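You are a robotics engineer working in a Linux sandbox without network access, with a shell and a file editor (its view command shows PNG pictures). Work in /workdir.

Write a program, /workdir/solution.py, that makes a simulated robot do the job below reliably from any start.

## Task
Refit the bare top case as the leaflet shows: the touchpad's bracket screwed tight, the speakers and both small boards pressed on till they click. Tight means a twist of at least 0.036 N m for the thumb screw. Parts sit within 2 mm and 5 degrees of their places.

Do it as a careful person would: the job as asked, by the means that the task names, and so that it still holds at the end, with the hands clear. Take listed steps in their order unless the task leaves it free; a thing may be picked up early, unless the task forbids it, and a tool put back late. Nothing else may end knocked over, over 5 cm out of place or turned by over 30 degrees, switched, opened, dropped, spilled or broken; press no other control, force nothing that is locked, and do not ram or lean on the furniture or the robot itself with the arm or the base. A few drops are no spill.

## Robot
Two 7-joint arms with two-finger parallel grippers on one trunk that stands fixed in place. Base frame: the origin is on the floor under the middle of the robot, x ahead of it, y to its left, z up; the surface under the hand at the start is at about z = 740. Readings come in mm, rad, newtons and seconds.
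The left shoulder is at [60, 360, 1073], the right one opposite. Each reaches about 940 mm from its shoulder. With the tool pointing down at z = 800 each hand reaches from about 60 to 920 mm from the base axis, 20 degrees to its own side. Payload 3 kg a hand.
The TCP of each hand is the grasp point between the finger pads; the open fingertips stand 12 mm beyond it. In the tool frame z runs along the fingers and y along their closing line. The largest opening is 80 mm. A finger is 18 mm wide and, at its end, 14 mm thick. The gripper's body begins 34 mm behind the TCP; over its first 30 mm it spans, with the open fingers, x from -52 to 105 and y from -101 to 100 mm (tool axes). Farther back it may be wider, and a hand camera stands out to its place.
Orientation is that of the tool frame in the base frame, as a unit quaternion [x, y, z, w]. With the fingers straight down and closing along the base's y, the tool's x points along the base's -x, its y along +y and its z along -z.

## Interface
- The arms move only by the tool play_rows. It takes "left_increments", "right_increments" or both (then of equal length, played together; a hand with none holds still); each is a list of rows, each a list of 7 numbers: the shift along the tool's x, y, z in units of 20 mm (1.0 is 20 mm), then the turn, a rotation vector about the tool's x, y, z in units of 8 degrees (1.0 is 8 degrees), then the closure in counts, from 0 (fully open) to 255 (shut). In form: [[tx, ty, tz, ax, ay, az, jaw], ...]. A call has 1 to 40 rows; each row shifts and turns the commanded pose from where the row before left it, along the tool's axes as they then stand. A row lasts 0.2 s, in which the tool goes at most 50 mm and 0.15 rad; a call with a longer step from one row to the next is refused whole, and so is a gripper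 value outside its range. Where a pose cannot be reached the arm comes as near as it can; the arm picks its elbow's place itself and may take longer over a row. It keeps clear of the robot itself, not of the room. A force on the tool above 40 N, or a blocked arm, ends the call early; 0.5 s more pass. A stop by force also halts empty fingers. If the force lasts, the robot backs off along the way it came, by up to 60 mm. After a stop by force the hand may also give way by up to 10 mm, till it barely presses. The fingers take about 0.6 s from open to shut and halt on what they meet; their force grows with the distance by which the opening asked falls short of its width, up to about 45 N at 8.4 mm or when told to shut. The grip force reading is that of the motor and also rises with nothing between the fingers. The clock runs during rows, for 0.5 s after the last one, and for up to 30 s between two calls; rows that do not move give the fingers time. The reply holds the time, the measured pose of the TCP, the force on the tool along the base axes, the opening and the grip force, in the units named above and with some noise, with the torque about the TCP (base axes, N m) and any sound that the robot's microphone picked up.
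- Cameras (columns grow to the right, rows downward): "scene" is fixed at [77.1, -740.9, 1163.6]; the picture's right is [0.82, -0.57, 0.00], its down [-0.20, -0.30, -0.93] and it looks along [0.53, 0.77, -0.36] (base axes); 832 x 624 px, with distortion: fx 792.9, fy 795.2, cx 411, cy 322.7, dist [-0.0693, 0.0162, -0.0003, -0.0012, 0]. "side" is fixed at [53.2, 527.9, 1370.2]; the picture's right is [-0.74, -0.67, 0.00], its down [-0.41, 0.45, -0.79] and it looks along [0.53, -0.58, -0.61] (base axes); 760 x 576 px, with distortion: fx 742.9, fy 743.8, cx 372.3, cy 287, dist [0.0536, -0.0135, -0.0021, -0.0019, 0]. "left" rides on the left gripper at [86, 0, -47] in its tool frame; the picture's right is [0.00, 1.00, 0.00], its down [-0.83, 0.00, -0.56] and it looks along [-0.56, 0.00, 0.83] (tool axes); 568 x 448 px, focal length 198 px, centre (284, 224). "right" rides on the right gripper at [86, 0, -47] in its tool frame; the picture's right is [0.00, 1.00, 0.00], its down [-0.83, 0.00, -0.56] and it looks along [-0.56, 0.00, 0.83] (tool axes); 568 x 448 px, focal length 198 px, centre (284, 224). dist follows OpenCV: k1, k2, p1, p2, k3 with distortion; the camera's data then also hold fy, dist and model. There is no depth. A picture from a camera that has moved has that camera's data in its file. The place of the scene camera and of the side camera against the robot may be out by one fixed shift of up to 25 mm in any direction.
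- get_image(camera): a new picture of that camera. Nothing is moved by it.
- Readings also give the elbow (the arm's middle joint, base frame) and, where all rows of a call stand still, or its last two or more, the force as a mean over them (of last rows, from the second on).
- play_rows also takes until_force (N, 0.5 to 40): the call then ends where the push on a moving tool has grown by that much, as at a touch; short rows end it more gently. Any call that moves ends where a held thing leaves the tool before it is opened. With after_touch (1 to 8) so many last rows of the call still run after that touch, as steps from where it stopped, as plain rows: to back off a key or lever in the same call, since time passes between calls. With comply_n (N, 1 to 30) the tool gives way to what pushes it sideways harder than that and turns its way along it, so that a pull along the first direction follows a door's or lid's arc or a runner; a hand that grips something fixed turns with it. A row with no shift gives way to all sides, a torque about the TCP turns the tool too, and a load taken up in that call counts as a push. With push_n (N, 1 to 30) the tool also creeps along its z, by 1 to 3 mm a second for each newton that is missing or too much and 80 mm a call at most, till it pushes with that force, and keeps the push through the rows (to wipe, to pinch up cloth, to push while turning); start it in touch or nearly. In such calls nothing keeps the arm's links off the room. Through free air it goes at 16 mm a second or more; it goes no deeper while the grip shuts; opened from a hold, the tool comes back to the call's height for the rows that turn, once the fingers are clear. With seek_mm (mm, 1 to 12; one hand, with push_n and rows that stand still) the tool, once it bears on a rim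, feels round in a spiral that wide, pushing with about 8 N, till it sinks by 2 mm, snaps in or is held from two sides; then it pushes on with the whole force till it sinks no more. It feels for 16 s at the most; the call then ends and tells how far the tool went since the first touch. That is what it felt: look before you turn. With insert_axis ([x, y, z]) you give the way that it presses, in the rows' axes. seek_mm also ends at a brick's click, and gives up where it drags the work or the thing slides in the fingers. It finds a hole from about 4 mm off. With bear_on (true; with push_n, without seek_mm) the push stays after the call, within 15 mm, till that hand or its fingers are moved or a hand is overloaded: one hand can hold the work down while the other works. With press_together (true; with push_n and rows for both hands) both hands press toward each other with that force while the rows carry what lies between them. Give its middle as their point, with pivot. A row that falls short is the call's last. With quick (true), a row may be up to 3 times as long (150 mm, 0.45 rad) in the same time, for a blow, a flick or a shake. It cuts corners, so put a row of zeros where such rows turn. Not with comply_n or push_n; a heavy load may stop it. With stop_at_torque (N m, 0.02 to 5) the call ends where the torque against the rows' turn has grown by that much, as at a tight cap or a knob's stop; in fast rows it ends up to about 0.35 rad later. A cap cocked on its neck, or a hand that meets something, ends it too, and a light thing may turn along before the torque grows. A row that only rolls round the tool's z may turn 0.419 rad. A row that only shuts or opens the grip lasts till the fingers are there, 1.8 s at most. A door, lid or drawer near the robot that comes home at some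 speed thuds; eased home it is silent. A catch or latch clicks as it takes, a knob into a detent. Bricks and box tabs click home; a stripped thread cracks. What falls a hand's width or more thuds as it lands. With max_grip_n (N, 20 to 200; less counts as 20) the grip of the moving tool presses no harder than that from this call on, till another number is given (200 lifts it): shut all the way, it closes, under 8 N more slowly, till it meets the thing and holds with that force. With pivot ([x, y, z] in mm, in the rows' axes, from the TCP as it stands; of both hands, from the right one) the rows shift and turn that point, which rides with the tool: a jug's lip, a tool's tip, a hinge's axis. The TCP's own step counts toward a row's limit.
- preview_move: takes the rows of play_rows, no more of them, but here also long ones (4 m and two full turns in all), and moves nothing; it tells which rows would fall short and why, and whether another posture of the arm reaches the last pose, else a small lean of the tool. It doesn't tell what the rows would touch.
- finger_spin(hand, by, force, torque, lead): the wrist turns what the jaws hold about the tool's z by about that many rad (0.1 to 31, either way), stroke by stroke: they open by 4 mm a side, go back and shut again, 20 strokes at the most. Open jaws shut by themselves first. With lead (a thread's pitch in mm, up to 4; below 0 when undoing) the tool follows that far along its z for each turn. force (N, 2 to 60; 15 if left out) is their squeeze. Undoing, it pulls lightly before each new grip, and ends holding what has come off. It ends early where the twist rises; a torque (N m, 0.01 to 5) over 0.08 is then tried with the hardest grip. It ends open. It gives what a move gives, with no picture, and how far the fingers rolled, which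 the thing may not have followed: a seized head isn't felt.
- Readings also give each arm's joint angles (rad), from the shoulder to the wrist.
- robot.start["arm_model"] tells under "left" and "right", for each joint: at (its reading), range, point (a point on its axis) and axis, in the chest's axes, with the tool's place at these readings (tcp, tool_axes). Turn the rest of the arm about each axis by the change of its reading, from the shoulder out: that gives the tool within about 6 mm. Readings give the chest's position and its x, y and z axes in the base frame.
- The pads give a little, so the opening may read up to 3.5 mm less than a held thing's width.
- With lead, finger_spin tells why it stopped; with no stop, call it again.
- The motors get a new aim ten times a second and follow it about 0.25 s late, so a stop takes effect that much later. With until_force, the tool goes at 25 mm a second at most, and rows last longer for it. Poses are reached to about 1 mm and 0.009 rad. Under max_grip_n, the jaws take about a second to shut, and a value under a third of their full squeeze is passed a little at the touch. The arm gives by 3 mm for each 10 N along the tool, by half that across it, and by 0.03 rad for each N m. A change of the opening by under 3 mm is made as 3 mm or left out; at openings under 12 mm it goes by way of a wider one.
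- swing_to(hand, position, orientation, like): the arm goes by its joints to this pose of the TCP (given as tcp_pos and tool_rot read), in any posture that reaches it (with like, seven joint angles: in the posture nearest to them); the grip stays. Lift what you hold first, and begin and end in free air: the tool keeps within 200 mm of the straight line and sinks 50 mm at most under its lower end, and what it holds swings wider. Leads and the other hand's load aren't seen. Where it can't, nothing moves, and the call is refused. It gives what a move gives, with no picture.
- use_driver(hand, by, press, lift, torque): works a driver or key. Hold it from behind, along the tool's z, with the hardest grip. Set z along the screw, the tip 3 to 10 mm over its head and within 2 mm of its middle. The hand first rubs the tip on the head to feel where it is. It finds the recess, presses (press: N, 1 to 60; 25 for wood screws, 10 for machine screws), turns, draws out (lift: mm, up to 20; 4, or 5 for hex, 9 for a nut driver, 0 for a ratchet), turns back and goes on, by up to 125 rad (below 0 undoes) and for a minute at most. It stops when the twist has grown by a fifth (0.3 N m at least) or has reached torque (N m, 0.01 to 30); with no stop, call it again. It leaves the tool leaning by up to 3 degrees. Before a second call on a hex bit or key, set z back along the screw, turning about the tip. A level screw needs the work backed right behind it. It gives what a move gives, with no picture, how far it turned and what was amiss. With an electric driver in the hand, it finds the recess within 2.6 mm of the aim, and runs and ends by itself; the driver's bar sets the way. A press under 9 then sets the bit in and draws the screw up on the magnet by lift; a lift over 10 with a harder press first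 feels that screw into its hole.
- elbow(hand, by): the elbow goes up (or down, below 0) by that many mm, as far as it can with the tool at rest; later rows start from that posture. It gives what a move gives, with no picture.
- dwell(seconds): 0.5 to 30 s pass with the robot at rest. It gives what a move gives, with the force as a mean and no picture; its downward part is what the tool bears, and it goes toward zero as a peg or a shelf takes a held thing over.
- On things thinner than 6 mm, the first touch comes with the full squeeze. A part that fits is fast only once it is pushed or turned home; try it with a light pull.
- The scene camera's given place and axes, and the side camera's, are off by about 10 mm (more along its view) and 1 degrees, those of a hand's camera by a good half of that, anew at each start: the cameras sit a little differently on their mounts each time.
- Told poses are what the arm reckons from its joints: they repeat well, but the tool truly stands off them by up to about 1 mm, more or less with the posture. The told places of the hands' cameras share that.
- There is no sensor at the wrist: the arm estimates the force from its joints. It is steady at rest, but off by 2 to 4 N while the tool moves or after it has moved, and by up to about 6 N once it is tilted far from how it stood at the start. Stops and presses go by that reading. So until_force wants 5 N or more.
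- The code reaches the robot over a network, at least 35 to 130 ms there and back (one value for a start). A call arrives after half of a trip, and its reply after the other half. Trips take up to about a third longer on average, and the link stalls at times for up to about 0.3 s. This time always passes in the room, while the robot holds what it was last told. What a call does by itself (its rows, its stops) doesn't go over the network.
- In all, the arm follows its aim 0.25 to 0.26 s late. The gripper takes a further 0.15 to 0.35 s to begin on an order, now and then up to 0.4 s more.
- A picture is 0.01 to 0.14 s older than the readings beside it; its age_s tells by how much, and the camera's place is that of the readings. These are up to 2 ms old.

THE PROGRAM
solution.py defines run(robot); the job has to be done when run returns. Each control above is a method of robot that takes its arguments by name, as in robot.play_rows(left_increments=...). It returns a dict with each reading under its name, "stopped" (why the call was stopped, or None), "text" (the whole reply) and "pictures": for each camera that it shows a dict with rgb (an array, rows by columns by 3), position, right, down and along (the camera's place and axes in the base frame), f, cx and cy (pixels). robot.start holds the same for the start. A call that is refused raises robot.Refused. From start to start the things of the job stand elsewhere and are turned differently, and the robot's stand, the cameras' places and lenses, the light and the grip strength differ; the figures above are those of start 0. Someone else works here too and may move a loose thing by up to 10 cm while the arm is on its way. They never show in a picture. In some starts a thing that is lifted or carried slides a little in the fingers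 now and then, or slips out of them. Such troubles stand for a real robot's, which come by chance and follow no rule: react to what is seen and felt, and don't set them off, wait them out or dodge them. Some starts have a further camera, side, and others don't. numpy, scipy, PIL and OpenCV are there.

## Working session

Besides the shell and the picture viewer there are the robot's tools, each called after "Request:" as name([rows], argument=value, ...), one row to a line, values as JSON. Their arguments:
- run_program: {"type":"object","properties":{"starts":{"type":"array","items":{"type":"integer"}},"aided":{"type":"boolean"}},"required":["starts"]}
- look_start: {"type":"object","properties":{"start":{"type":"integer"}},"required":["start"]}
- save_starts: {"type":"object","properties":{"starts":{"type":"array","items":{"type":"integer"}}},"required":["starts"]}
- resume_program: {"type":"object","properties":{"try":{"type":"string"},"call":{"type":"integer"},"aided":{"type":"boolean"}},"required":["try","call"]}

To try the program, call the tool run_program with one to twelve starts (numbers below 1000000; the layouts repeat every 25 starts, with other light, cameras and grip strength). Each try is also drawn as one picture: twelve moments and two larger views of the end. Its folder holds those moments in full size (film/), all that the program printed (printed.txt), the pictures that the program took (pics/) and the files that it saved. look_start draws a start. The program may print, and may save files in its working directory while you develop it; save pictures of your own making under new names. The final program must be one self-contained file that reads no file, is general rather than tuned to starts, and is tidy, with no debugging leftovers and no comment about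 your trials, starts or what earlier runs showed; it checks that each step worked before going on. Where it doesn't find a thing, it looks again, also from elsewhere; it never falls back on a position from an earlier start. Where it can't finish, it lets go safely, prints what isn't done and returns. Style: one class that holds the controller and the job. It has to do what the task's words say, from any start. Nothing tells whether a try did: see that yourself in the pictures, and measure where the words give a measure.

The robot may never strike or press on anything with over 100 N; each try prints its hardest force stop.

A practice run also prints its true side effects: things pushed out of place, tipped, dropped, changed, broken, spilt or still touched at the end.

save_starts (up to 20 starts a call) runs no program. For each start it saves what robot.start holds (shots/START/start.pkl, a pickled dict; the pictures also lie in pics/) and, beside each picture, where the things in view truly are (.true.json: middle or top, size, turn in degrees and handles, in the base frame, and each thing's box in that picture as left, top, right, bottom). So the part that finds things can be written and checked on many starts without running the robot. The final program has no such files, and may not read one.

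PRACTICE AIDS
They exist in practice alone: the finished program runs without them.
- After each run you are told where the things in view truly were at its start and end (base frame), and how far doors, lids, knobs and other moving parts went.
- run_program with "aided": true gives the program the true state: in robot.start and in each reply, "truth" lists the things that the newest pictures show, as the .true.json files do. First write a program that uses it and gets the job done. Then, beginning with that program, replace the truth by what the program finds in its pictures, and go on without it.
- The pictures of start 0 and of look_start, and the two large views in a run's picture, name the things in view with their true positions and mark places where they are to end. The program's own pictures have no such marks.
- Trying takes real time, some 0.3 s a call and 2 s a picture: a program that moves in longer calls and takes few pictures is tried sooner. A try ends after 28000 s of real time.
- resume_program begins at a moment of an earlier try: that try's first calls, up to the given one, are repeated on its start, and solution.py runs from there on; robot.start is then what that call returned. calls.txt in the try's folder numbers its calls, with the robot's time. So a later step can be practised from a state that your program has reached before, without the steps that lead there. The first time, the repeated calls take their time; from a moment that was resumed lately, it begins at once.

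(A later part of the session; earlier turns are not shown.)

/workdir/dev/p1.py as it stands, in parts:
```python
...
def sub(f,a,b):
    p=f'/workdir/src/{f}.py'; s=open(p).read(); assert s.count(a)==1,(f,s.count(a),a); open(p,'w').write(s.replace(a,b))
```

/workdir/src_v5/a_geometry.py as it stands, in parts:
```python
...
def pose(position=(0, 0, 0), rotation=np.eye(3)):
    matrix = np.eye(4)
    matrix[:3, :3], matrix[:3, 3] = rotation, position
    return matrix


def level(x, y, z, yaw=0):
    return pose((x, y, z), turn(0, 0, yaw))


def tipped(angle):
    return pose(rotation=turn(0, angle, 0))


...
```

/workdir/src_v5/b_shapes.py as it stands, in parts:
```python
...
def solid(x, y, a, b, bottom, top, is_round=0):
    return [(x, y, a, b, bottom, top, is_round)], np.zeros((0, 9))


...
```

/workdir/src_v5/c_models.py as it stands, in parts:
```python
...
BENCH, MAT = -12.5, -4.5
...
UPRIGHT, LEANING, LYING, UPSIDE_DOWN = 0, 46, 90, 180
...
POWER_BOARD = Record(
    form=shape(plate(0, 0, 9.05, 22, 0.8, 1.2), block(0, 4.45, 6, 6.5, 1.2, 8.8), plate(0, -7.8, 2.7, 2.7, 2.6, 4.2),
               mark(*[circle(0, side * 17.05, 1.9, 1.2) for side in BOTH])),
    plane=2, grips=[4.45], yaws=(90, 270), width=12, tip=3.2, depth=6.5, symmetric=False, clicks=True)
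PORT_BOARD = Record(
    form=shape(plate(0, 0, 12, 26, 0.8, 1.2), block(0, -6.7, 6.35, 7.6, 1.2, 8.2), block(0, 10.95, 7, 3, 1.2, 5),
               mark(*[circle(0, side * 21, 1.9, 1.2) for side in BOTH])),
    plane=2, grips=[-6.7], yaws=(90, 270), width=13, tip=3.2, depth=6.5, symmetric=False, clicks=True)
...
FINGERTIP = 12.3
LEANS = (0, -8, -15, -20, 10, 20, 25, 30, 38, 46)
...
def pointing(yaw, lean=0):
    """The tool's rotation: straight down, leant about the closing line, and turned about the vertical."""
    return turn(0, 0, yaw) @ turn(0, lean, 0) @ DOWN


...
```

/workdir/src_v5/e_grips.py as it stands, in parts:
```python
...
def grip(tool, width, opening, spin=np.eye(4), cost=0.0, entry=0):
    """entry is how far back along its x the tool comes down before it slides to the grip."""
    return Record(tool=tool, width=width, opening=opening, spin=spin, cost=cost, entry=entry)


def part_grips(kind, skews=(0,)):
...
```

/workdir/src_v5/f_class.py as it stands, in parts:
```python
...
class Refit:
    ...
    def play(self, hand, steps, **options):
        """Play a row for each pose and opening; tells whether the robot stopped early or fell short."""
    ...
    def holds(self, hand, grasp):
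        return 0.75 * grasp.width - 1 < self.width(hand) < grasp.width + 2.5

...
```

```bash
cd /workdir && sed -n 420,810p src/f_class.py
```

```text
        hand = hand or min(SIDE, key=lambda each: costs[each].min() + 0.5 * self.is_parked(each))
        costs, views, self.opening[hand] = costs[hand], [], WIDE
        if costs.min() == np.inf:
            raise RuntimeError("it lies out of reach")
        for _ in range(count):
            swings = np.array([self.yaw(hand, tool) for tool in tools]) - self.yaw(hand, self.aim[hand])
            best = np.argmin(costs + np.abs(swings) / 80)
            self.travel(hand, tools[best])
            views.append(self.look(hand))
            angles = np.degrees(np.arccos(np.clip(rays @ rays[best] / distances / distances[best], -1, 1)))
            costs = costs + np.maximum(45 - angles, 0) / 5
        return hand, views

    def confirm(self, thing, view):
        """Refine a thing's pose with one more view, and make sure that it still lies there."""
        views, spread, others = thing.views + [view], (2, 2, 2, 0.3, 0.3, 2), self.others(thing)
        if thing.form is SCREW:
            views, spread = list(map(brightened, views)), screw_spread(thing.pose)
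        found, _ = fit(thing.form, thing.pose, views, spread, (3, 2, 1.5, 1.5), others)
        if apart(found, thing.pose) > 3 or fit(thing.form, found, views[-1:], [0.2] * 6, (1.5, 1.5), others)[1] < 0.3:
            raise RuntimeError("it has been moved")
        thing.pose = found

    def head_height(self, hand, hole):
        """How high a screw's head stands over the case's floor at a hole; None if none is seen."""
        _, views = self.close_views(hand, (self.case @ hole)[:3, 3], 2)
        self.refit_case(hand, views)
        found, support = best_of(fit(SCREW_HEAD, raised(self.case @ hole, lift), views, (0.5, 0.5, 1, 0.1, 0.1, 0.1), (2, 1.5, 1.5))
                                 for lift in (-3, -2, -1, 0, 1))
        return (inverse(self.case) @ found)[2, 3] if support > 0.4 else None

    def refit_case(self, hand, views):
        """Measure the case anew in views of one hand, since each arm reckons its place a little differently."""
        measure = partial(fit, CASE, views=views, spread=(1.5, 1.5, 0.6, 0.02, 0.02, 0.3), blockers=self.things)
        found, support = measure(self.case, reaches=(2, 2, 1.5, 1.5))
        if support < 0.72:
            guesses = search(CASE, (self.case[2, 3], 0.5), views, around(self.case, 50), heading(self.case) + np.arange(-4, 5), 2, 2)
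            slid = best_of(map(measure, guesses + [self.case]))
            found, support = slid if slid[1] > max(0.7, support + 0.15) else (found, support)
        if support < 0.4:
            raise RuntimeError("the case is not where it was")
        self.case_seen_by[hand] = found
        self.reckon_like(hand)

    def reckon_like(self, hand):
        """Take the case, with what is fitted to it, to lie where a hand has last seen it."""
        case = self.case_seen_by.get(hand, self.case)
        for thing in self.things:
            if thing.done or thing.attached:
                thing.pose = case @ inverse(self.case) @ thing.pose
        self.case = case

    def refit_grip(self, view):
        """Measure how the held thing sits in the fingers, where it may have slid."""
        thing, tool = self.held, self.told(self.held.hand)
        guess, axes = tool @ inverse(thing.grip.tool), np.abs(thing.grip.tool[:3, :3])
        measure = partial(fit, thing.form, views=[view], spread=np.r_[axes @ (0.3, 0.1, 0.8), 0.2, 0.2, 0.2], reaches=(3, 2, 1.5, 1.5))
        found, support = measure(guess)
        if thing.form is SCREW:
            slid = best_of(measure(raised(guess, lift)) for lift in (-1.5, 1.5))
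        else:
            slid = measure(guess, spread=np.r_[axes @ (3, 0.1, 3), axes @ (0.2, 5, 0.2)], reaches=(8, 6, 4, 3, 2, 1.5, 1.5))
        found, support = slid if slid[1] > support + 0.1 else (found, support)
        if support < 0.3 or thing.form is SCREW and not 7.5 < (inverse(found) @ tool)[2, 3] < 12.5:
            raise RuntimeError("it has slid in the fingers")
        thing.pose, thing.grip.tool = found, inverse(found) @ tool

    def look(self, hand):
        self.reckon_like(hand)
        picture = self.robot.get_image(camera=hand)["pictures"][hand]
        return view_of(picture, self.told(hand)[:3, 3], self.width(hand), self.mount.get(hand, np.eye(4)))

    # ------------------------------------------------------------ planning

    def floors(self):
        """What a screw may rest on."""
        return [Record(pose=self.case, form=GROUND)] + [thing for thing in self.things if thing.done and thing.kind is BRACKET]

    def obstacles(self, but=None):
        """All that a hand may run into, the ground first."""
        leaflet = self.leaflet or Record(pose=self.case @ level(150, 0, BENCH), form=UNSEEN_LEAFLET_ROOM)
        fixed = [Record(pose=self.case, form=GROUND), Record(pose=self.case, form=FIXTURES), leaflet]
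        return fixed + [thing for thing in self.others(but) if thing is not self.held]

    def resting(self, thing):
        """A thing's pose, lifted out of its floor if it was measured a little too low."""
        least = surface(self.floors(), thing.pose[:2, 3]) + (SCREW_HEIGHT[posture(thing.pose)] if thing.form is SCREW else 0)
        return raised(thing.pose, np.clip(least - thing.pose[2, 3], 0, 1.5))

    def easy_yaw(self, hand, tool):
        """The yaw at which the wrist is in the middle of its range."""
        x, y, _ = tool[:3, 3] - self.shoulder[hand]
        return math.degrees(math.atan2(y, x)) - SIDE[hand] * min(45, 90 - tilt(tool[:3, :3] @ DOWN))

    def yaw(self, hand, tool):
        easy = self.easy_yaw(hand, tool)
        return easy + wrapped(heading(tool[:3, :3] @ DOWN) - easy)

    def wrist(self, hand, tool):
        """How far the wrist is from the shoulder, and how far it is twisted from the middle of its range."""
        x, y, z = moved(inverse(tool), self.shoulder[hand]) + (0, 0, 207)
        return math.hypot(z, math.hypot(x, y) - 88), abs(wrapped(math.degrees(math.atan2(y, x)) + 45 * SIDE[hand]))

    def strain(self, hand, tool):
        """How awkward a pose is for an arm; infinite if it is out of reach."""
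        stretch, twist = self.wrist(hand, tool)
        if stretch > 713 or twist > 157 or apart(tool, self.parking(OTHER[hand])) < 330:
            return np.inf
        return twist / 200 + max(0, twist - 110) / 20 + max(0, stretch - 680) / 10 + tilt(tool[:3, :3] @ DOWN) / 8

    def within_reach(self, hand, tool):
        """A pose drawn up or toward the shoulder until the arm reaches it and the hand is clear of the room."""
        inward = (self.shoulder[hand] - tool[:3, 3]) * (1, 1, 0)
        shifts = np.array([share * inward + (0, 0, up) for share, up in product(np.arange(0, 0.4, 0.02), (0, 30, 60, 100))])
        costs = self.effort(hand, [shifted(tool, shift) for shift in shifts], (WIDE, WIDE), self.obstacles(), 20)
        return shifted(tool, shifts[np.argmin(costs + np.linalg.norm(shifts, axis=1) / 40)])

    def effort(self, hand, tools, jaws, obstacles, margin=6):
        """The cost of each tool pose: its strain, earlier failures, and the room for the jaws between two openings."""
        tools, failed = np.array(tools), 0
        for failure in self.failures:
            alike = np.abs((tools[:, :3, 1:3] * failure[:3, 1:3]).sum(1))
            failed += (alike > (0.94, 0.98)).all(1) & (np.linalg.norm((tools - failure)[:, :2, 3], axis=1) < 8)
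        costs = np.array([self.strain(hand, tool) for tool in tools]) + np.where(failed < 2, 5 * failed, np.inf)
        able = np.isfinite(costs)
        if able.any():
            gaps = clearance(obstacles, carried(tools[able], hand_points(*jaws)))
            costs[able] += np.where(gaps > margin / 6, np.maximum(margin - gaps, 0) / 2, np.inf)
        return costs

    def plan(self, thing, grips, targets=None):
        """The easiest hand and grip that take a thing to one of the targets (poses with costs), or None."""
        best, obstacles, place = None, self.obstacles(thing), self.resting(thing)
        for hand in SIDE:
            tools = [place @ each.spin @ each.tool for each in grips]
            costs = self.effort(hand, tools, (grips[0].width, grips[0].opening), obstacles)
            costs += np.array([each.cost for each in grips]) + (hand != thing.hand)
            for index in np.argsort(costs)[:3000 // len(targets or [None])]:
                if costs[index] < (best.cost if best else np.inf):
                    target, cost = (None, 0) if targets is None else self.best_target(hand, grips[index], targets, obstacles)
                    if costs[index] + cost < (best.cost if best else np.inf):
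                        best = Record(hand=hand, grip=grips[index], target=target, cost=costs[index] + cost)
        return best

    def best_target(self, hand, grasp, targets, obstacles):
        if not targets:
            return None, np.inf
        costs = self.effort(hand, [target @ grasp.tool for target, _ in targets], (grasp.width, grasp.opening), obstacles)
        costs += [cost for _, cost in targets]
        return targets[costs.argmin()][0], costs.min()

    # ------------------------------------------------------------ taking and leaving

    def pick(self, thing, plan):
        self.take(thing, plan)
        self.lift(plan.hand)

    def take(self, thing, plan):
        """Close the fingers on a thing where it lies."""
        hand, grasp = plan.hand, Record(**vars(plan.grip))
        if thing.hand != hand:
            thing.hand, thing.views = self.close_views(hand, thing.pose[:3, 3], 2)
        self.opening[hand] = grasp.opening
        self.travel(hand, raised(thing.pose @ grasp.spin @ grasp.tool, HOVER))
        self.confirm(thing, self.look(hand))
        goal = self.resting(thing) @ grasp.spin @ grasp.tool
        self.come_down(hand, goal @ level(grasp.entry, 0, 0))
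        if grasp.entry:
            self.move(hand, self.aim[hand] @ level(-grasp.entry - 0.7, 0, 0), speed=1)
        self.jaws(hand, 0, max_grip_n=GENTLE if thing.form is SCREW else FIRM)
        if not self.holds(hand, grasp):
            self.fail(goal, "the fingers have missed it")
        if not grasp.entry:
            grasp.tool = grasp.tool @ nudge(six_of(inverse(goal) @ self.told(hand)) * (1, 0, 1, 0, 1, 0))
        self.held, thing.grip = thing, grasp
        thing.angle = posture(thing.pose) if thing.form is SCREW else UPRIGHT

    def come_down(self, hand, goal):
        """Lower open fingers to a pose, making sure that nothing is in their way."""
        self.settle(hand, raised(goal, 10))
        for gain in (1, 0.5):
            rest = self.told(hand)[2, 3] - goal[2, 3]
            if rest > 0.6:
                self.feel(hand, (0, 0, -gain * rest))
        if self.told(hand)[2, 3] - goal[2, 3] > 1.5:
            self.fail(goal, "the fingers have met something")

    def lift(self, hand):
        """Raise the held thing, unless something holds it fast."""
        if self.feel(hand, (0, 0, 12), 15, speed=4):
            self.release()
            raise RuntimeError("it is held fast")
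        self.move(hand, raised(self.aim[hand], HOVER - 12), speed=12)

    def line_up(self, seat):
        """Bring the held thing just over its seat, by what the camera shows of both."""
        thing, hand = self.held, self.held.hand
        for height, approach in ((HOVER, self.travel), (thing.kind.depth + 3, partial(self.move, speed=8))):
            approach(hand, raised(self.case @ seat @ thing.grip.tool, height))
            view = self.look(hand)
            self.refit_grip(view)
            self.refit_case(hand, [view])
        self.settle(hand, raised(self.case @ seat @ thing.grip.tool, height), np.abs(thing.form.solids[:, 3]).max())

    def height_over(self, seat):
        return (self.told(self.held.hand) @ inverse(self.held.grip.tool))[2, 3] - (self.case @ seat)[2, 3]

    def set_down(self, target):
        hand, goal = self.held.hand, target @ self.held.grip.tool
        self.travel(hand, raised(goal, HOVER))
        self.move(hand, raised(goal, 6), speed=10)
        self.feel(hand, (0, 0, -11), speed=1.5)
        self.release()

    def put_down(self):
        """Set the held thing on the free strip, or else right below the hand."""
        thing, hand = self.held, self.held.hand
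        target, cost = self.best_target(hand, thing.grip, self.free_places(thing, thing.angle), self.obstacles())
        if cost < np.inf:
            return self.set_down(target)
        self.feel(hand, (0, 0, self.case[2, 3] + BENCH - self.told(hand)[2, 3]))
        self.release()

    def release(self):
        """Open the fingers; at a part only a little at first, until they are well above the case's rim."""
        thing, hand, self.held = self.held, self.held.hand, None
        thing.pose = self.told(hand) @ inverse(thing.grip.tool)
        self.jaws(hand, thing.grip.width + 2)
        if thing.form is not SCREW:
            self.move(hand, raised(self.aim[hand], 4), speed=2)
        self.jaws(hand, thing.grip.opening)
        self.withdraw(hand)

    def withdraw(self, hand):
        self.resume(hand)
        self.move(hand, raised(self.aim[hand], HOVER), speed=10)

    def let_go(self):
        """Leave both hands empty and above the work."""
        for hand in SIDE if self.case is not None else ():
            is_low = self.told(hand)[2, 3] < self.case[2, 3] + 32
            if self.held and self.held.hand == hand and self.held.attached:
                self.release()
            elif self.held and self.held.hand == hand:
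                if is_low:
                    self.lift(hand)
                self.put_down()
            elif is_low:
                self.jaws(hand, min(max(self.opening[hand], self.width(hand) + 7), WIDE))
                self.withdraw(hand)

    # ------------------------------------------------------------ moving

    def parking(self, hand):
        return pose((350, 500 * SIDE[hand], 990), pointing(-10 * SIDE[hand]))

    def is_parked(self, hand):
        return apart(self.aim[hand], self.parking(hand)) < 20

    def unwind(self, hand):
        """Park an arm whose elbow has wandered to the side, in a posture like the one that it began with."""
        if self.case is not None and abs(self.reading[f"{hand}_joint angles"][2]) > 1:
            parking = self.parking(hand)
            with suppress(RuntimeError):
                self.cross(hand, parking)
            if self.told(hand)[2, 3] > parking[2, 3] - 110:
                self.note(self.robot.swing_to(hand=hand, position=parking[:3, 3].tolist(),
                                              orientation=Rotation.from_matrix(parking[:3, :3]).as_quat().tolist(),
                                              like=self.robot.start[f"{hand}_joint angles"]))
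                self.aim[hand] = self.told(hand)

    def travel(self, hand, goal):
        """Take a hand to a pose, with the other one out of its way."""
        if not self.is_parked(OTHER[hand]):
            self.cross(OTHER[hand], self.parking(OTHER[hand]))
        self.cross(hand, goal)

    def cross(self, hand, goal):
        """Take a hand to a pose by the lowest way that is clear."""
        start, obstacles = self.aim[hand], self.obstacles()
        points = hand_points(*sorted((self.width(hand), max(self.opening[hand], self.width(hand)))))
        laden = self.held and self.held.hand == hand
        if laden:
            points = np.vstack([points, moved(inverse(self.held.grip.tool), underside(self.held.form))])
        routes = [[start, goal]]
        for back, height in product((0, 90), (50, 70, 100, 150, 200)):
            a, b = (raised(end, max(0, self.case[2, 3] + height - end[2, 3])) for end in (start, goal))
            routes.append([start, a, shifted(a, (-back, 0, 0)), shifted(b, (-back, 0, 0)), b, goal])
        wanted, tried = min(20, clearance(obstacles, carried([start, goal], points)).min() - 1), []
        for route in routes:
            tools = [tool for a, b in zip(route, route[1:]) for tool in self.path(hand, a, b, 15)]
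            tried.append((route, clearance(obstacles, carried(tools, points)).min()))
            if tried[-1][1] >= wanted:
                break
        route, _ = best_of(tried)
        self.move(hand, *[b for a, b in zip(route, route[1:]) if not np.allclose(a, b)], goal, speed=30 if laden else 45)
        self.resume(hand)

    def path(self, hand, start, goal, speed):
        """Poses from one to another, a row apart, that keep the wrist within its range and end gently."""
        ends = []
        for tool in (start, goal):
            yaw = self.yaw(hand, tool)
            ends.append(np.r_[tool[:3, 3], yaw, six_of(pose(rotation=tool[:3, :3] @ DOWN @ turn(0, 0, -yaw)))[3:]])
        change = ends[1] - ends[0]
        rows = max(np.linalg.norm(change[:3]) / speed, np.linalg.norm(change[3:]) / 7.8)
        count = math.ceil(rows - 0.3)
        shares = np.minimum(np.arange(1, count + 2) / (count + 0.3), 1)
        return [pose(at[:3], turn(*at[4:]) @ turn(0, 0, at[3]) @ DOWN) for at in ends[0] + np.outer(shares, change)]

    def move(self, hand, *goals, speed=45, **options):
        tools = [tool for a, b in zip((self.aim[hand], *goals), goals) for tool in self.path(hand, a, b, speed)]
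        if self.play(hand, [(tool, self.opening[hand]) for tool in tools], **options) and not options:
            self.fail(goals[-1], f"the {hand} arm has not arrived")

    def settle(self, hand, goal, lever=0):
        """Go to a pose and correct what the arm falls short; with a lever, also its turn about the vertical."""
        self.move(hand, goal, speed=10)
        for gain in (0.8, 0.4):
            aim, told = self.aim[hand], self.told(hand)
            shift, swing = goal[:3, 3] - told[:3, 3], (lever > 0) * heading(goal @ inverse(told))
            if np.linalg.norm(shift * (1, 1, 0.4)) > 0.4 or lever * math.radians(abs(swing)) > 0.4:
                self.move(hand, pose(aim[:3, 3] + gain * shift, turn(0, 0, gain * swing) @ aim[:3, :3]), speed=10)

    def feel(self, hand, shift, force=6, speed=2.5):
        """Shift a hand until the force on it has grown by so much; tells whether it did."""
        start, direction = self.aim[hand], np.divide(shift, np.linalg.norm(shift))
        self.move(hand, shifted(start, shift), speed=speed, until_force=force)
        if self.reading["stopped"]:
            self.aim[hand] = shifted(start, direction * (direction @ (self.told(hand) - start)[:3, 3]))
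        return bool(self.reading["stopped"])

    def push(self, hand, force, **options):
        self.play(hand, [(self.aim[hand], self.opening[hand])] * 8, push_n=force, insert_axis=list(-self.aim[hand][2, :3]), **options)
        self.aim[hand] = pose(self.told(hand)[:3, 3], self.aim[hand][:3, :3])

    def jaws(self, hand, opening, **options):
        self.play(hand, [(self.aim[hand], opening)] * 3, **options)

    def resume(self, hand):
        """Go on from where a hand is, if that is clearly not where it was sent."""
        aim, told = self.aim[hand], self.told(hand)
        error = six_of(inverse(aim) @ told)
        if np.linalg.norm(error[3:]) > 1.5:
            self.aim[hand] = told
        elif np.linalg.norm(error[:3]) > 1.5:
            self.aim[hand] = pose(told[:3, 3], aim[:3, :3])

    def play(self, hand, steps, **options):
        """Play a row for each pose and opening; tells whether the robot stopped early or fell short."""
        for first in range(0, len(steps), 40):
            rows, start, aim = [], self.aim[hand], self.aim[hand]
            for tool, opening in steps[first:first + 40]:
                step = six_of(inverse(aim) @ tool) / (20, 20, 20, 8, 8, 8)
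                rows.append(step.round(6).tolist() + [round(255 * (1 - opening / WIDE))])
                aim = tool
            self.note(self.robot.play_rows(**{f"{hand}_increments": rows}, **options))
            halted = self.reading["stopped"] or np.abs(six_of(inverse(aim) @ self.told(hand))).max() > 6
            self.aim[hand], self.opening[hand] = self.told(hand) if halted else aim, opening
            self.check_load(hand, start)
            if halted:
                return True
        return False

    def check_load(self, hand, start):
        """Notice a lost load. It will lie a little way back on the move from start, since a stop takes time."""
        thing = self.held
        if thing and not self.holds(thing.hand, thing.grip):
            way = (self.told(hand) - start)[:3, 3] * (hand == thing.hand)
            below = shifted(self.told(thing.hand), -way * 40 / max(np.linalg.norm(way), 40)) @ inverse(thing.grip.tool)
            self.held, thing.pose = None, level(*below[:2, 3], self.case[2, 3], heading(below))
            raise RuntimeError("it has slipped out of the fingers")

    def note(self, reading):
        self.reading = reading
        if self.held and self.held.form is not SCREW and self.held.kind.clicks and "snap" in reading["text"]:
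            self.held.attached = True

    def holds(self, hand, grasp):
        return 0.75 * grasp.width - 1 < self.width(hand) < grasp.width + 2.5

    def width(self, hand):
        return self.reading[f"{hand}_grip_width"]

    def told(self, hand):
        return pose(self.reading[f"{hand}_tcp_pos"], Rotation.from_quat(self.reading[f"{hand}_tool_rot"]).as_matrix())


def run(robot):
    Refit(robot).run()
```

```bash
cd /workdir/dev && cat p1.py && python - <<'EOF'
from p1 import sub
sub('e_grips','''def part_grips(kind, skews=(0,)):
    grips = []
    for along, yaw, lean, skew in product(kind.grips, kind.yaws, LEANS, skews):
        rotation = pointing(yaw, lean)
        middle = rotation @ (-np.clip(lean / 4, -4, 6), 0, FINGERTIP)
        corner = rotation @ (-9 * np.sign(lean), 0, FINGERTIP)
        tool = pose((-middle[0], along - middle[1], kind.tip - corner[2]), rotation)
        spin, cost = level(0, along, 0, skew) @ level(0, -along, 0), abs(along - kind.grips[0]) / 20 + abs(skew) / 5
        grips.append(grip(tool, kind.width, kind.width + (14 if skew else 8), spin, cost))
    return grips
''','''def part_grips(kind, skews=(0,), rises=(0,)):
    """Grips on a part. It may lie skew between the fingers, or with one side risen by so many mm."""
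    grips = []
    for along, yaw, lean, skew, rise in product(kind.grips, kind.yaws, LEANS, skews, rises):
        rotation, roll = pointing(yaw, lean), math.degrees(math.asin(2 * rise / kind.width))
        middle = rotation @ (-np.clip(lean / 4, -4, 6), 0, FINGERTIP)
        corner = rotation @ (-9 * np.sign(lean), 0, FINGERTIP)
        tool = pose((-middle[0], along - middle[1], kind.tip - 0.6 * abs(rise) - corner[2]), rotation)
        spin = level(0, along, 0, skew) @ tipped(roll) @ level(0, -along, 0)
        cost = abs(along - kind.grips[0]) / 20 + abs(skew) / 5 + 2 * abs(rise)
        grips.append(grip(tool, kind.width, kind.width + (14 if skew or rise else 8), spin, cost))
    return grips


def moving_grips(kind):
    """Lists of grips that will do for moving a part that lies awkwardly, the surest first."""
    crosswise = [part_grips(Record(grips=kind.grips, yaws=(0, 180), width=width, tip=tip))
                 for board, width, tip in ((POWER_BOARD, 13, 5.3), (PORT_BOARD, 15.2, 5.9)) if kind is board]
    return [part_grips(kind), part_grips(kind, skews=(-12, 12, -24, 24)), *crosswise,
            part_grips(kind, skews=(0, -12, 12), rises=(-1.7, 1.7, -3.3, 3.3))]
''')
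sub('f_class','''            ways = [(part_grips(thing.kind, skews), UPRIGHT) for skews in ([0], (-12, 12, -24, 24))]
''','''            ways = [(grips, UPRIGHT) for grips in moving_grips(thing.kind)]
''')
sub('f_class','''        self.held, screw.attached, misses = None, True, 0
''','''        self.held, screw.attached = None, True
''')
sub('f_class','''            misses += self.play(hand, back + forth) or not self.holds(hand, screw.grip)
            if misses > 1:
                break
''','''            if self.play(hand, back + forth) or not self.holds(hand, screw.grip):
                break
''')
sub('c_models','''                 solid(75, -248, 10, 65, MAT, 8), solid(50, 237, 13, 25, MAT, 4), solid(-45, 250, 17, 36, MAT, 4),
''','''                 solid(78, -250, 13, 68, MAT, 8), solid(50, 237, 13, 25, MAT, 4), solid(-45, 250, 18, 43, MAT, 4),
                 solid(-135.5, 200, 7, 18, MAT, 3.5), solid(-135.5, 300, 7, 18, MAT, 3.5),
                 solid(-10, -215, 6.5, 15.5, MAT, 3.5), solid(-10, -305, 8, 18, MAT, 3.5),
''')
EOF
cat t15.py; cat sh.sh show.sh; cat harness.py; ls /workdir /workdir/runs 2>/dev/null | head -80
```

```text
import re
def sub(f,a,b):
    p=f'/workdir/src/{f}.py'; s=open(p).read(); assert s.count(a)==1,(f,s.count(a),a); open(p,'w').write(s.replace(a,b))
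from t11 import *
Refit.part_for=lambda s,k,seat:max(s.loose(k),key=lambda p:p.pose[1,3]*seat[1,3]); Refit.screw_for=lambda s,h:min(s.loose(THUMB_SCREW),key=lambda p:apart(p.pose,s.case@h))
def mk(s):
    st=pickle.load(open(f'/workdir/shots/{s}/start.pkl','rb')); r=Refit(Record(start=st)); r.case=casec(s); TT=things(s)
    for t in TT:
        if t['name'] in N:
            k=N[t['name']]; r.add(k,level(*t['centre'][:2],t['foot_top_z'][0] if not t['tilt'] else t['centre'][2]-7.5,t['yaw']+90))
        if t['name']=='thumb screw':
            a={45:46}.get(t['tilt'],t['tilt']); g=surface(r.floors(),np.array(t['centre'][:2],float))
            r.add(THUMB_SCREW,level(*t['centre'][:2],g+SCREW_HEIGHT[a],t['yaw'])@tipped(a))
    r.leaflet=Record(pose=r.case@level(185,0,BENCH),form=LEAFLET_ROOM)
    return r
def d(r,p,T):
    if not p: return 'NONE'
    G=T.pose@p.grip.spin@p.grip.tool
    return f"{p.hand[0]}{p.cost:.0f}/L{tilt(G[:3,:3]@DOWN):.0f}"
def go(r,part,seat):
    o=''
    for _ in range(3):
        p=r.plan(part,part_grips(part.kind),[(r.case@seat,0)])
        if p: part.pose=r.case@seat; part.done=True; return o+d(r,p,part)
        p=r.plan(part,part_grips(part.kind),r.free_places(part,0)); o+='>'+d(r,p,part)+'>'
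        if not p: return o
        part.pose=p.target
    return o+'FAIL'
def aside(r,sc):
    a=posture(sc.pose)
    if a in(90,180) and (p:=r.plan(sc,shank_grips(a))): o='H'+d(r,p,sc); sc.pose=r.free_places(sc,0)[0][0]; return o
    if a==46 and (p:=r.plan(sc,head_grips(a,True),r.free_places(sc,0))): o='U'+d(r,p,sc); sc.pose=p.target; return o
    p=r.plan(sc,head_grips(a),r.free_places(sc,a)); o='A'+d(r,p,sc)
    sc.pose=p.target if p else r.free_places(sc,a)[0][0]
    return o
if __name__=='__main__':
  for s in map(int,sys.argv[1:]):
    r=mk(s); o=[]; t0=time.time()
    for sc in r.loose(THUMB_SCREW):
        x,y=(inverse(r.case)@sc.pose)[:2,3]
        if -105<x<5 and abs(y)<89: o.append(aside(r,sc))
    for n,k,seat in STEPS_BEFORE_SCREWS: o.append(n[:2]+':'+go(r,r.part_for(k,level(*seat)),level(*seat)))
    for h in HOLES:
        hole=level(*h,SCREW_STARTED); sc=r.screw_for(hole); t='S:'
        for _ in range(4):
            p=posture(sc.pose)==0 and r.plan(sc,driving_grips(),[(r.case@hole,0)])
            if p: t+=d(r,p,sc); break
            t+=aside(r,sc)+'>'
        else: t+='FAIL'
        sc.pose=r.case@hole; sc.done=True; o.append(t)
    for n,k,seat in STEPS_AFTER_SCREWS: o.append(n[:3]+':'+go(r,r.part_for(k,level(*seat)),level(*seat)))
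    print(s,' '.join(o),round(time.time()-t0),flush=True)
#!/bin/bash
# sh.sh run from to [pattern to drop]
awk -v a=$2 -v b=$3 '$1>=a && $1<=b' /workdir/runs/$1/log.txt | grep -v -E "${4:-^$}" | sed -e 's/ J [-0-9.,]*//' -e 's/\[\. \. \.\]//; s/\[\.\]//g; s/until_force/uf/; s/stopped in row/stop/; s/  */ /3g' | cut -c1-${5:-165}
#!/bin/bash
# show.sh run pattern before nth after
f=/workdir/runs/$1/log.txt; n=$(grep -n -m${4:-1} "$2" $f | tail -1 | cut -d: -f1); echo "=== $1"; sed -n "$((n-$3)),$((n+${5:-2}))p" $f | grep -v -E "${6:-screw_spots|  settle|image (left|right)}" | sed -e 's/ J [-0-9.,]*//; s/until_force/uf/; s/stopped in row/stop/; s/  */ /3g' | cut -c1-170


# ================================================================ development harness
import pickle as _pk, time as _time, traceback as _tb, inspect as _insp
np.set_printoptions(suppress=True, linewidth=200, precision=2)
_LOG = open(globals().get('_LOGNAME', 'log.txt'), 'w', buffering=1)
_KN = {id(TOUCHPAD): 'touchpad', id(BRACKET): 'bracket', id(SPEAKER): 'speaker', id(POWER_BOARD): 'power', id(PORT_BOARD): 'port', id(BAR): 'bar', id(THUMB_SCREW): 'screw'}
_FN = {id(k.form): _KN[id(k)] for k in (TOUCHPAD, BRACKET, SPEAKER, POWER_BOARD, PORT_BOARD, BAR, THUMB_SCREW)}
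_FN.update({id(CASE): 'CASE', id(SCREW_HEAD): 'HEAD', id(LEAFLET): 'LEAFLET'})
_S = Record(depth=0, job=None, quiet=0)
def _log(*a): print('%6.1f' % (_S.job.reading['t'] if _S.job else 0), ' ' * _S.depth + ' '.join(map(str, a)), file=_LOG)
def _fmt(x):
    if isinstance(x, np.ndarray) and x.shape == (4, 4):
        c = _S.job.case if _S.job and _S.job.case is not None and x[2, 3] > 500 and x is not _S.job.case else np.eye(4)
        T = inverse(c) @ x
        if tilt(T) > 100 and x[2, 3] > 759: T = pose(T[:3, 3], T[:3, :3] @ DOWN)
        return '<%.1f %.1f %.1f y%.1f t%.1f>' % (*T[:3, 3], heading(T), tilt(T))
    if isinstance(x, np.ndarray): return str(x) if x.size < 8 else 'arr'
    if isinstance(x, float): return '%.2f' % x
    if isinstance(x, Record):
        if hasattr(x, 'kind'): return _KN[id(x.kind)] + (_fmt(x.pose) if x.pose is not None else '?')
        if id(x) in _KN: return _KN[id(x)]
        if id(x) in _FN: return _FN[id(x)]
        if hasattr(x, 'grip'): return 'plan(%s c%.1f w%s %s)' % (x.hand, x.cost, x.grip.width, _fmt(x.target))
        return '.'
    if isinstance(x, (list, tuple)): return '[%s]' % (' '.join(map(_fmt, x)) if len(x) < 4 else len(x))
    return 'f' if callable(x) else str(x)
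def _wrap(name, f, method=True, quiet=False, enter=True):
    def g(*a, **k):
        if _S.quiet: return f(*a, **k)
        head = name + ' ' + ' '.join(_fmt(x) for x in a[method:])
        if enter: _log(head)
        _S.depth += 1; _S.quiet += quiet; t0 = _time.process_time()
        try: r = f(*a, **k)
        except Exception as e:
            _S.depth -= 1; _S.quiet -= quiet; _log(name, '!!', repr(e)); raise
        _S.depth -= 1; _S.quiet -= quiet; dt = _time.process_time() - t0
        if r is not None or not enter: _log(name if enter else head, '->', _fmt(r), '(%.0fs)' % dt if quiet and dt > 2 else '')
        return r
    return g
for _n in 'persist install lower_onto press_on take fasten run_down tighten make_room set_aside hand_over sweep find_case survey find_leaflet examine recognise confirm head_height refit_case refit_grip come_down lift line_up set_down put_down release settle push sits'.split():
    if hasattr(Refit, _n): setattr(Refit, _n, _wrap(_n, getattr(Refit, _n)))
for _n in 'plan screw_spots height_over'.split():
    if hasattr(Refit, _n): setattr(Refit, _n, _wrap(_n, getattr(Refit, _n), quiet=True, enter=False))
for _n in 'fit fit_part find_part fit_screw calibrate'.split():
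    globals()[_n] = _wrap(_n, globals()[_n], False, True, False)

class _Proxy:
    def __init__(self, robot):
        self.r, self.start, self.Refused, self.n = robot, robot.start, robot.Refused, 0
        self.f = open('rec.pkl', 'wb') if not hasattr(robot, 'replay') else None
        self.save('start', {}, robot.start)
    def save(self, name, k, r):
        if self.f:
            r = dict(r)
            if 'pictures' in r: r['pictures'] = {c: {**p, 'rgb': None} for c, p in r['pictures'].items()}
            _pk.dump((name, k, r), self.f); self.f.flush()
    def __getattr__(self, name):
        def call(**k):
            self.n += 1
            try: r = getattr(self.r, name)(**k)
            except self.Refused as e:
                self.save(name, k, {'refused': str(e)}); _log('#%d' % self.n, name, 'REFUSED', e); raise
            self.save(name, k, r)
            if name == 'get_image': _log('#%d' % self.n, 'image', k['camera'])
            else:
                h = k.get('hand') or ('left' if 'left_increments' in k else 'right')
                T = pose(r[h + '_tcp_pos'], Rotation.from_quat(r[h + '_tool_rot']).as_matrix()); c = _S.job.case
                T = pose((T if c is None else inverse(c) @ T)[:3, 3], T[:3, :3] @ DOWN)
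                extra = [l for l in r['text'].split('\n') if l.startswith(('heard', 'stopped', 'note')) or name != 'play_rows' and ':' in l and not l.startswith(('left', 'right', 't:', 'chest'))]
                extra = ' | '.join(extra).replace("the force on the tool changed by as much as was asked; the commanded pose now lies on the row's line, as far along as the tool got", 'FORCE')
                _log('#%d' % self.n, h[0], len(k.get(h + '_increments', [])) or name, '<%.1f %.1f %.1f y%.1f t%.1f>' % (*T[:3, 3], heading(T), tilt(T)), 'w', r[h + '_grip_width'], 'F', r[h + '_ft_force'], 'J', ','.join('%.1f' % q for q in r[h + '_joint angles']),
                     ' '.join('%s=%s' % (a, b) for a, b in k.items() if not a.endswith(('increments', 'axis', 'hand'))), extra[:400])
            return r
        return call

def run(robot):
    _S.job = Refit(_Proxy(robot))
    try: _S.job.run()
    except Exception:
        _log(_tb.format_exc()); print(_tb.format_exc()[-700:])
    print('t', _S.job.reading['t'], 'cpu', round(_time.process_time()))
/workdir:
build.sh
dev
lst.py
pics
runs
shots
solution.py
src
src_v1
src_v2
src_v3
src_v4
src_v5
start0

/workdir/runs:
002_start1
004_start25
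005_start25
006_start25
007_start1
007_start10
007_start11
007_start15
007_start18
007_start21
007_start4
007_start8
008_start13
009_start13
010_start13
011_start13
012_start10
012_start13
012_start8
013_start13
014_start12
014_start13
015_start12
015_start13
015_start14
015_start17
015_start2
015_start23
015_start24
015_start3
015_start5
015_start6
015_start7
015_start9
016_start100
016_start101
016_start104
016_start108
016_start110
016_start112
016_start115
016_start116
016_start118
016_start119
016_start122
016_start124
017_start144
017_start147
018_start127
018_start128
018_start130
018_start131
018_start132
018_start134
018_start136
018_start138
018_start139
018_start142
018_start146
018_start172
019_start136
020_start200
020_start201
```

```bash
cd /workdir && cat src/d_vision.py
```

```text
# ---------------------------------------------------------------- vision
# A view holds a picture, its lens, the camera's pose and the pixels that the hand leaves free.

def view_of(picture, position, opening, mount):
    """The view of a hand camera's picture, taken with the TCP at a position."""
    left, _, right = np.linalg.svd(np.c_[picture["right"], picture["down"], picture["along"]])
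    rotation = left @ right
    view = Record(image=np.asarray(picture["rgb"], np.float32), focal=picture["f"], opening=opening,
                  centre=np.array([picture["cx"], picture["cy"]]) - 0.5,
                  told=pose(position + rotation @ CAMERA[:3, :3].T @ CAMERA[:3, 3], rotation))
    return mounted(view, mount)


def mounted(view, mount):
    """Give a view the pose of a camera that is off its drawn place by mount."""
    free = np.ones(view.image.shape[:2], np.uint8)
    for corners in hand_outlines(view.opening):
        pixels = project(view, moved(inverse(CAMERA @ mount), corners))
        cv2.fillConvexPoly(free, cv2.convexHull(pixels.round().astype(np.int32)), 0)
    view.camera, view.free = view.told @ mount, free > 0
    return view


def project(view, points):
    """Pixels of points given in the camera's frame."""
    return view.centre + view.focal * points[..., :2] / np.maximum(points[..., 2:], 1)


def sample(image, pixels):
    flat = pixels.astype(np.float32).reshape(pixels.shape[0], -1, 2)
    values = cv2.remap(image, flat, None, cv2.INTER_LINEAR, borderMode=cv2.BORDER_REPLICATE)
    return values.reshape(pixels.shape[:-1] + image.shape[2:])


def in_sight(view, pixels):
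    """Which pixels lie in the picture and show nothing of the hand."""
    inside = ((pixels > 5) & (pixels < np.array(view.free.shape[::-1]) - 6)).all(-1)
    index = np.where(inside[..., None], pixels, 0).round().astype(int)
    return inside & view.free[index[..., 1], index[..., 0]]


def visible(view, form, to_camera, blockers=()):
    """Edge points of a shape that a view shows: places, pixels and normals in the picture."""
    points, directions = contour(form, inverse(to_camera)[:3, 3])
    seen = moved(to_camera, points)
    pixels = project(view, seen)
    along = project(view, moved(to_camera, points + 0.1 * directions)) - pixels
    length = np.linalg.norm(along, axis=1)
    keep = in_sight(view, pixels) & (seen[:, 2] > 25) & (length > 0.02 * view.focal / np.abs(seen[:, 2]))
    for thing in blockers:
        to_thing = inverse(thing.pose) @ view.camera
        keep[keep] = ~hidden(thing.form.solids, to_thing[:3, 3], moved(to_thing, seen[keep]))
    along = along[keep] / length[keep, None]
    return points[keep], pixels[keep], along[:, ::-1] * (1, -1)


def trace(view, pixels, normals, reach):
    """The most likely edge along each normal: its offset in pixels and its contrast."""
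    step = max(0.25, reach / 10)
    steps = np.arange(-reach - 4 * step, reach + 4.01 * step, step)
    across = pixels[:, None] + steps[:, None] * normals[:, None]
    along = (normals[:, ::-1] * (1, -1))[:, None]
    profile = sum(sample(view.image, across + k * along) for k in (-0.8, 0, 0.8)) / 3
    slope = np.linalg.norm(profile[:, 4:] - profile[:, :-4], axis=2) / math.sqrt(3)
    slope = cv2.GaussianBlur(slope, (5, 1), 1.2)
    middle, steps = slope[:, 2:-2], steps[4:-4]
    peak = (middle >= slope[:, 1:-3]) & (middle >= slope[:, 3:-1])
    merit = peak * middle ** (0.5 if reach <= 2 else 1) * np.exp(-0.7 * (steps / reach) ** 2)
    best, row = merit.argmax(1), np.arange(len(slope))
    before, at, after = slope[row, best], slope[row, best + 2], slope[row, best + 4]
    refinement = np.clip((before - after) / np.minimum(before - 2 * at + after, -1e-3), -1, 1)
    return steps[best] + step * refinement, at * (merit[row, best] > 0)


def adjust(sightings, to_cameras, start, spread, reaches, blockers=()):
    """Fit parameters so that the edges of shapes meet those in the views.

    sightings are pairs of a shape and a view; to_cameras turns the parameters into the pose of each
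    shape in its camera, and spread is how far each parameter may be from zero. Gives the parameters
    and the share of the edges that the pictures bear out.
    """
    values, support, count = np.array(start, float), 0.0, 0
    for reach in reaches:
        matches, trusts, support, count = [], [], 0.0, 0
        for index, ((form, view), to_camera) in enumerate(zip(sightings, to_cameras(values))):
            points, pixels, normals = visible(view, form, to_camera, blockers)
            if len(points):
                offset, contrast = trace(view, pixels, normals, reach)
                matches.append((index, view, points, normals, (pixels * normals).sum(1) + offset))
                trusts.append(np.clip((contrast - 2) / 5, 0, 1))
                support += (trusts[-1] * np.exp(-(offset / 0.9) ** 2)).sum()
                count += len(points)
        if count < 12:
            return values, 0.0

        def errors(trial):
            poses = to_cameras(trial)
            return np.concatenate([(project(view, moved(poses[i], points)) * normals).sum(1) - found
                                   for i, view, points, normals, found in matches])

        trust, error = np.concatenate(trusts) / max(1, reach / 2) ** 2, errors(values)
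        slopes = np.stack([(errors(values + step) - error) / 0.01 for step in 0.01 * np.eye(len(values))], 1)
        change, stiffness = np.zeros(len(values)), 1 / np.square(spread)
        for width in (reach / 2, reach / 3, reach / 4, reach / 4):
            weight = trust / (1 + ((error + slopes @ change) / width) ** 2)
            change = -np.linalg.solve(slopes.T @ (slopes * weight[:, None]) + np.diag(stiffness),
                                      slopes.T @ (weight * error) + stiffness * values)
        values += change
    return values, support / count


def fit(form, guess, views, spread, reaches=(5, 3, 2, 1.5, 1.5), blockers=()):
    """The pose near a guess at which a shape fits the views, and how well it does."""
    cameras = [inverse(view.camera) @ guess for view in views]

    def to_cameras(values):
        change = nudge(values)
        return [camera @ change for camera in cameras]

    values, support = adjust([(form, view) for view in views], to_cameras, np.zeros(6), spread, reaches, blockers)
    return guess @ nudge(values), support


def grid(area, step):
    """Points (x, y) that cover an area (x from, x to, y from, y to)."""
    xs, ys = np.arange(area[0], area[1], step), np.arange(area[2], area[3], step)
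    return np.stack(np.meshgrid(xs, ys, indexing="ij"), -1).astype(float)


def plan_view(view, points, height):
    """A view laid out on a grid at some height: colours, and where the view shows them."""
    seen = moved(inverse(view.camera), np.dstack([points, np.broadcast_to(height, points.shape[:2])]))
    pixels = project(view, seen)
    return sample(view.image, pixels), in_sight(view, pixels) & (seen[..., 2] > 25)


def edge_field(views, points, height):
    """Edges of the views' plan as complex numbers whose angle is twice the edge's direction."""
    total, weights = 0, 1e-3
    for view in views:
        colours, shown = plan_view(view, points, height)
        dx, dy = (cv2.Sobel(colours, -1, *order, scale=1 / 8) for order in ((0, 1), (1, 0)))
        doubled = ((dx + 1j * dy) ** 2).mean(2)
        offset = np.linalg.norm(points - view.camera[:2, 3], axis=2)
        above = view.camera[2, 3] - height
        weight = shown * (100 * above / (offset ** 2 + above ** 2)) ** 2
        total = total + weight * doubled / (np.abs(doubled) + 30)
        weights = weights + weight
    return total / weights


def search(form, heights, views, area, yaws, step, count):
    """The best level poses of a shape in an area; heights are (of its frame, of its main edges)."""
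    base, plane = heights
    points, directions = contour(form, np.array([0, 0, 1e4]))
    keep = (np.abs(points[:, 2] - plane) < 3.1) & (np.abs(directions[:, 2]) < 0.5)
    places = (points[keep, 0] + 1j * points[keep, 1]) / step
    doubled = -(directions[keep, 0] + 1j * directions[keep, 1]) ** 2
    margin = math.ceil(np.abs(places).max()) + 2
    points = grid(np.array(area) + margin * step * np.array([-1, 1, -1, 1]), step)
    size = [fft.next_fast_len(n) for n in points.shape[:2]]
    blur = np.exp(-12 * (fft.fftfreq(size[0])[:, None] ** 2 + fft.fftfreq(size[1]) ** 2))
    spectrum = (fft.fft2(edge_field(views, points, base + plane), size) * blur).astype(np.complex64)
    points = points[margin:-margin, margin:-margin]
    best, best_yaw = np.zeros(points.shape[:2], np.float32), np.zeros(points.shape[:2])
    groups = [group for group in (doubled.real > 0, doubled.real <= 0) if group.any()]
    for yaw in yaws:
        spin, score = np.exp(1j * math.radians(yaw)), 1
        for group in groups:
            template, turned = np.zeros(size, np.complex64), places[group] * spin
            np.add.at(template, (turned.real.round().astype(int), turned.imag.round().astype(int)), doubled[group] * spin ** 2)
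            match = fft.ifft2(spectrum * fft.fft2(template).conj()).real[margin:, margin:] / group.sum()
            score = score * np.maximum(match[:best.shape[0], :best.shape[1]], 0) ** (0.25 + group.mean() / 2)
        best_yaw[score > best] = yaw
        best = np.maximum(best, score)
    return [level(*points[i, j], base, best_yaw[i, j]) for i, j in peaks(best, round(6 / step), count)]


def peaks(score, radius, count):
    """Indices of the highest local maxima of a map."""
    score = score.astype(np.float32)
    tops = np.argwhere((score >= cv2.dilate(score, np.ones((2 * radius + 1,) * 2))) & (score > 0))
    tops = tops[np.argsort(-score[tops[:, 0], tops[:, 1]])[:5 * count]]
    twins = np.tril(np.abs(tops[:, None] - tops).max(2) <= radius, -1)
    return tops[~twins.any(1)][:count]


def calibrate(views, case):
    """Find a camera's mount from its views of the case, taken from far to near with open jaws."""
    values, spread = np.zeros(12), np.array([8, 8, 8, 1, 1, 1, 20, 20, 1.5, 0.05, 0.05, 2])
    seen = []

    def to_cameras(trial):
        cases = [inverse(view.told @ nudge(trial[:6])) @ case @ nudge(trial[6:]) for view in views]
        return cases + [inverse(CAMERA @ nudge(trial[:6]))] * len(views)

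    def misfit(trial):
        gaps = [six_of(inverse(found) @ expected) * (1, 1, 1, 2, 2, 2) * support ** 2
                for (found, support), expected in zip(seen, to_cameras(trial))]
        return np.concatenate(gaps + [trial / spread])

    for view in views:
        mounted(view, nudge(values[:6]))
        guesses = [case @ nudge(values[6:])]
        for lift in (0,) if seen else (-8, 0, 8):
            yaws = heading(guesses[0]) + np.arange(-2, 3)
            guesses += search(CASE, (guesses[0][2, 3] + lift, 0.5), [view], around(guesses[0], 30), yaws, 2, 1)
        found, support = best_of(fit(CASE, guess, [view], (5, 5, 5, 1, 1, 1), (5, 4, 3, 2, 1.5)) for guess in guesses)
        seen.append((inverse(view.camera) @ found, support))
        values = least_squares(misfit, values, loss="soft_l1").x
    sightings = [(CASE, mounted(view, nudge(values[:6]))) for view in views]
    values, _ = adjust(sightings, to_cameras, values, spread, (3, 2))
    sightings += [(pads(view.opening), Record(**{**vars(view), "free": np.ones_like(view.free)})) for view in views]
    values, support = adjust(sightings, to_cameras, values, spread, (4, 3, 2, 1.5, 1.5))
    return nudge(values[:6]), case @ nudge(values[6:]), support


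def best_of(fits):
    return max(fits, key=lambda found: found[1], default=(None, 0))


def nearest_views(views, position, count=3):
    """The views that show a point best."""
    def distance(view):
        seen = moved(inverse(view.camera), position)
        return np.linalg.norm(seen) + 1000 * (seen[2] < 25 or not in_sight(view, project(view, seen)))
    return sorted(views, key=distance)[:count]


def fit_part(kind, guess, views, blockers=()):
    """Fit a part either way round; it lies level unless it fits clearly better aslant."""
    views = nearest_views(views, guess[:3, 3])
    measure = partial(fit, kind.form, views=views, spread=(3, 3, 3, 4, 4, 4), reaches=(6, 4, 3, 2, 1.5, 1.5), blockers=blockers)
    aslant, support = best_of(measure(guess @ level(0, 0, 0, yaw)) for yaw in ((0,) if kind.symmetric else (0, 180)))
    if tilt(aslant) > 4:
        aslant, support = best_of([(aslant, support), measure(aslant)])
    flat = fit(kind.form, level(*aslant[:3, 3], heading(aslant)), views, (2, 2, 2, 0.1, 0.1, 2), (3, 2, 1.5, 1.5), blockers)
    return flat if flat[1] > support - 0.07 else (aslant, support)


def find_part(kind, views, area, floor, others):
    """The pose and support of what looks most like a part in an area and is none of some other things."""
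    yaws = np.arange(-90, 90 if kind.symmetric else 270, 230 / kind.form.edges[:, 1].max())
    ranked, best = [], (None, 0)
    for lift in (-3, 0.5, 4, 8):
        guesses = search(kind.form, (floor + lift, kind.plane), views, area, yaws, 1.5, 50)
        ranked += enumerate(guess for guess in guesses
                            if all(apart(guess, other.pose) > 16 for other in others if other.form is not SCREW))
    for rank, guess in sorted(ranked, key=lambda item: item[0]):
        if rank < 8 or best[1] < 0.7:
            best = best_of([best, fit_part(kind, guess, views)])
    return best


def dark_spots(views, points):
    """How much each point looks like the middle of a dark thing of a screw head's size."""
    total, weights = 0, 0.2
    for view in views:
        light = np.log(cv2.GaussianBlur(view.image.max(2), (0, 0), 0.7) + 12)
        seen = moved(inverse(view.camera), points).astype(np.float32)
        distance = np.linalg.norm(seen, axis=-1, keepdims=True)
        across = np.cross(seen, np.float32([0, 1, 0]))
        across /= np.linalg.norm(across, axis=-1, keepdims=True)
        upward = np.cross(seen / distance, across)
        core, ring = (np.stack([project(view, seen + radius * (math.cos(angle) * across + math.sin(angle) * upward))
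                                for angle in np.arange(count) * 2 * np.pi / count], -2) for radius, count in ((2.5, 5), (9, 10)))
        darkness = np.sort(sample(light, ring))[..., 1:4].mean(-1) - sample(light, core).mean(-1)
        weight = in_sight(view, core).all(-1) * (seen[..., 2] > 25) * np.minimum(220 / distance[..., 0], 1.3) ** 2
        total, weights = total + weight * np.clip(darkness, -0.2, 0.8), weights + weight
    return total / weights


def brightened(view):
    """A view in which edges in the dark count as much as those in the light."""
    return Record(**{**vars(view), "image": 80 * np.log(view.image + 12)})


def edge_picture(view):
    """A view's edges as vectors of up to unit length whose angle is twice that of the edge's normal."""
    dx, dy = (cv2.Sobel(view.image, -1, *order, scale=1 / 8) for order in ((1, 0), (0, 1)))
    doubled = ((dx + 1j * dy) ** 2).mean(2)
    doubled /= np.abs(doubled) + 5 * np.sqrt(np.abs(doubled)) + 1e-6
    return np.dstack([doubled.real, doubled.imag]).astype(np.float32)


def fit_screw(views, position, floors):
    """The pose of a screw that rests on one of the floors near a position, and how well it fits."""
    views = list(map(brightened, views))
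    shifts, edges = cloud(np.arange(-6, 6.1, 0.6), np.arange(-6, 6.1, 0.6), (-0.4, 0.4)), list(map(edge_picture, views))

    def best_shift(guess):
        total, count = np.zeros(len(shifts)), 1
        for view, edge in zip(views, edges):
            to_camera = inverse(view.camera)
            _, pixels, normals = visible(view, SCREW, to_camera @ guess)
            if len(pixels):
                slide = project(view, moved(to_camera, guess[:3, 3] + shifts)) - project(view, moved(to_camera, guess[:3, 3]))
                doubled = np.c_[normals[:, 0] ** 2 - normals[:, 1] ** 2, 2 * normals.prod(1)]
                total, count = total + (sample(edge, pixels + slide[:, None]) * doubled).sum((1, 2)), count + len(pixels)
        return shifted(guess, shifts[total.argmax()]), total.max() / count

    fits = []
    for ground in np.unique(surface(floors, position[:2] + shifts[:, :2]).round()):
        for angle, height in SCREW_HEIGHT.items():
            guess, score = best_of(best_shift(level(*position[:2], ground + height, yaw) @ tipped(angle))
                                   for yaw in (range(0, 360, 12) if angle % 180 else [0]))
            found, support = fit(SCREW, guess, views, screw_spread(guess), [1.5] * 3)
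            rests = abs(surface(floors, found[:2, 3]) - ground) < 1.5
            fits.append((found, score + support / 2 - 0.15 * (not rests)))
    return best_of(fits)


def screw_spread(screw):
    """How far a screw may be off its pose: it turns only about the vertical."""
    return np.r_[1, 1, 1, 0.1 + 3 * np.abs(screw[2, :3]) * (1, 1, 0)]


def posture(screw):
    return min(SCREW_HEIGHT, key=lambda angle: abs(angle - tilt(screw)))
```

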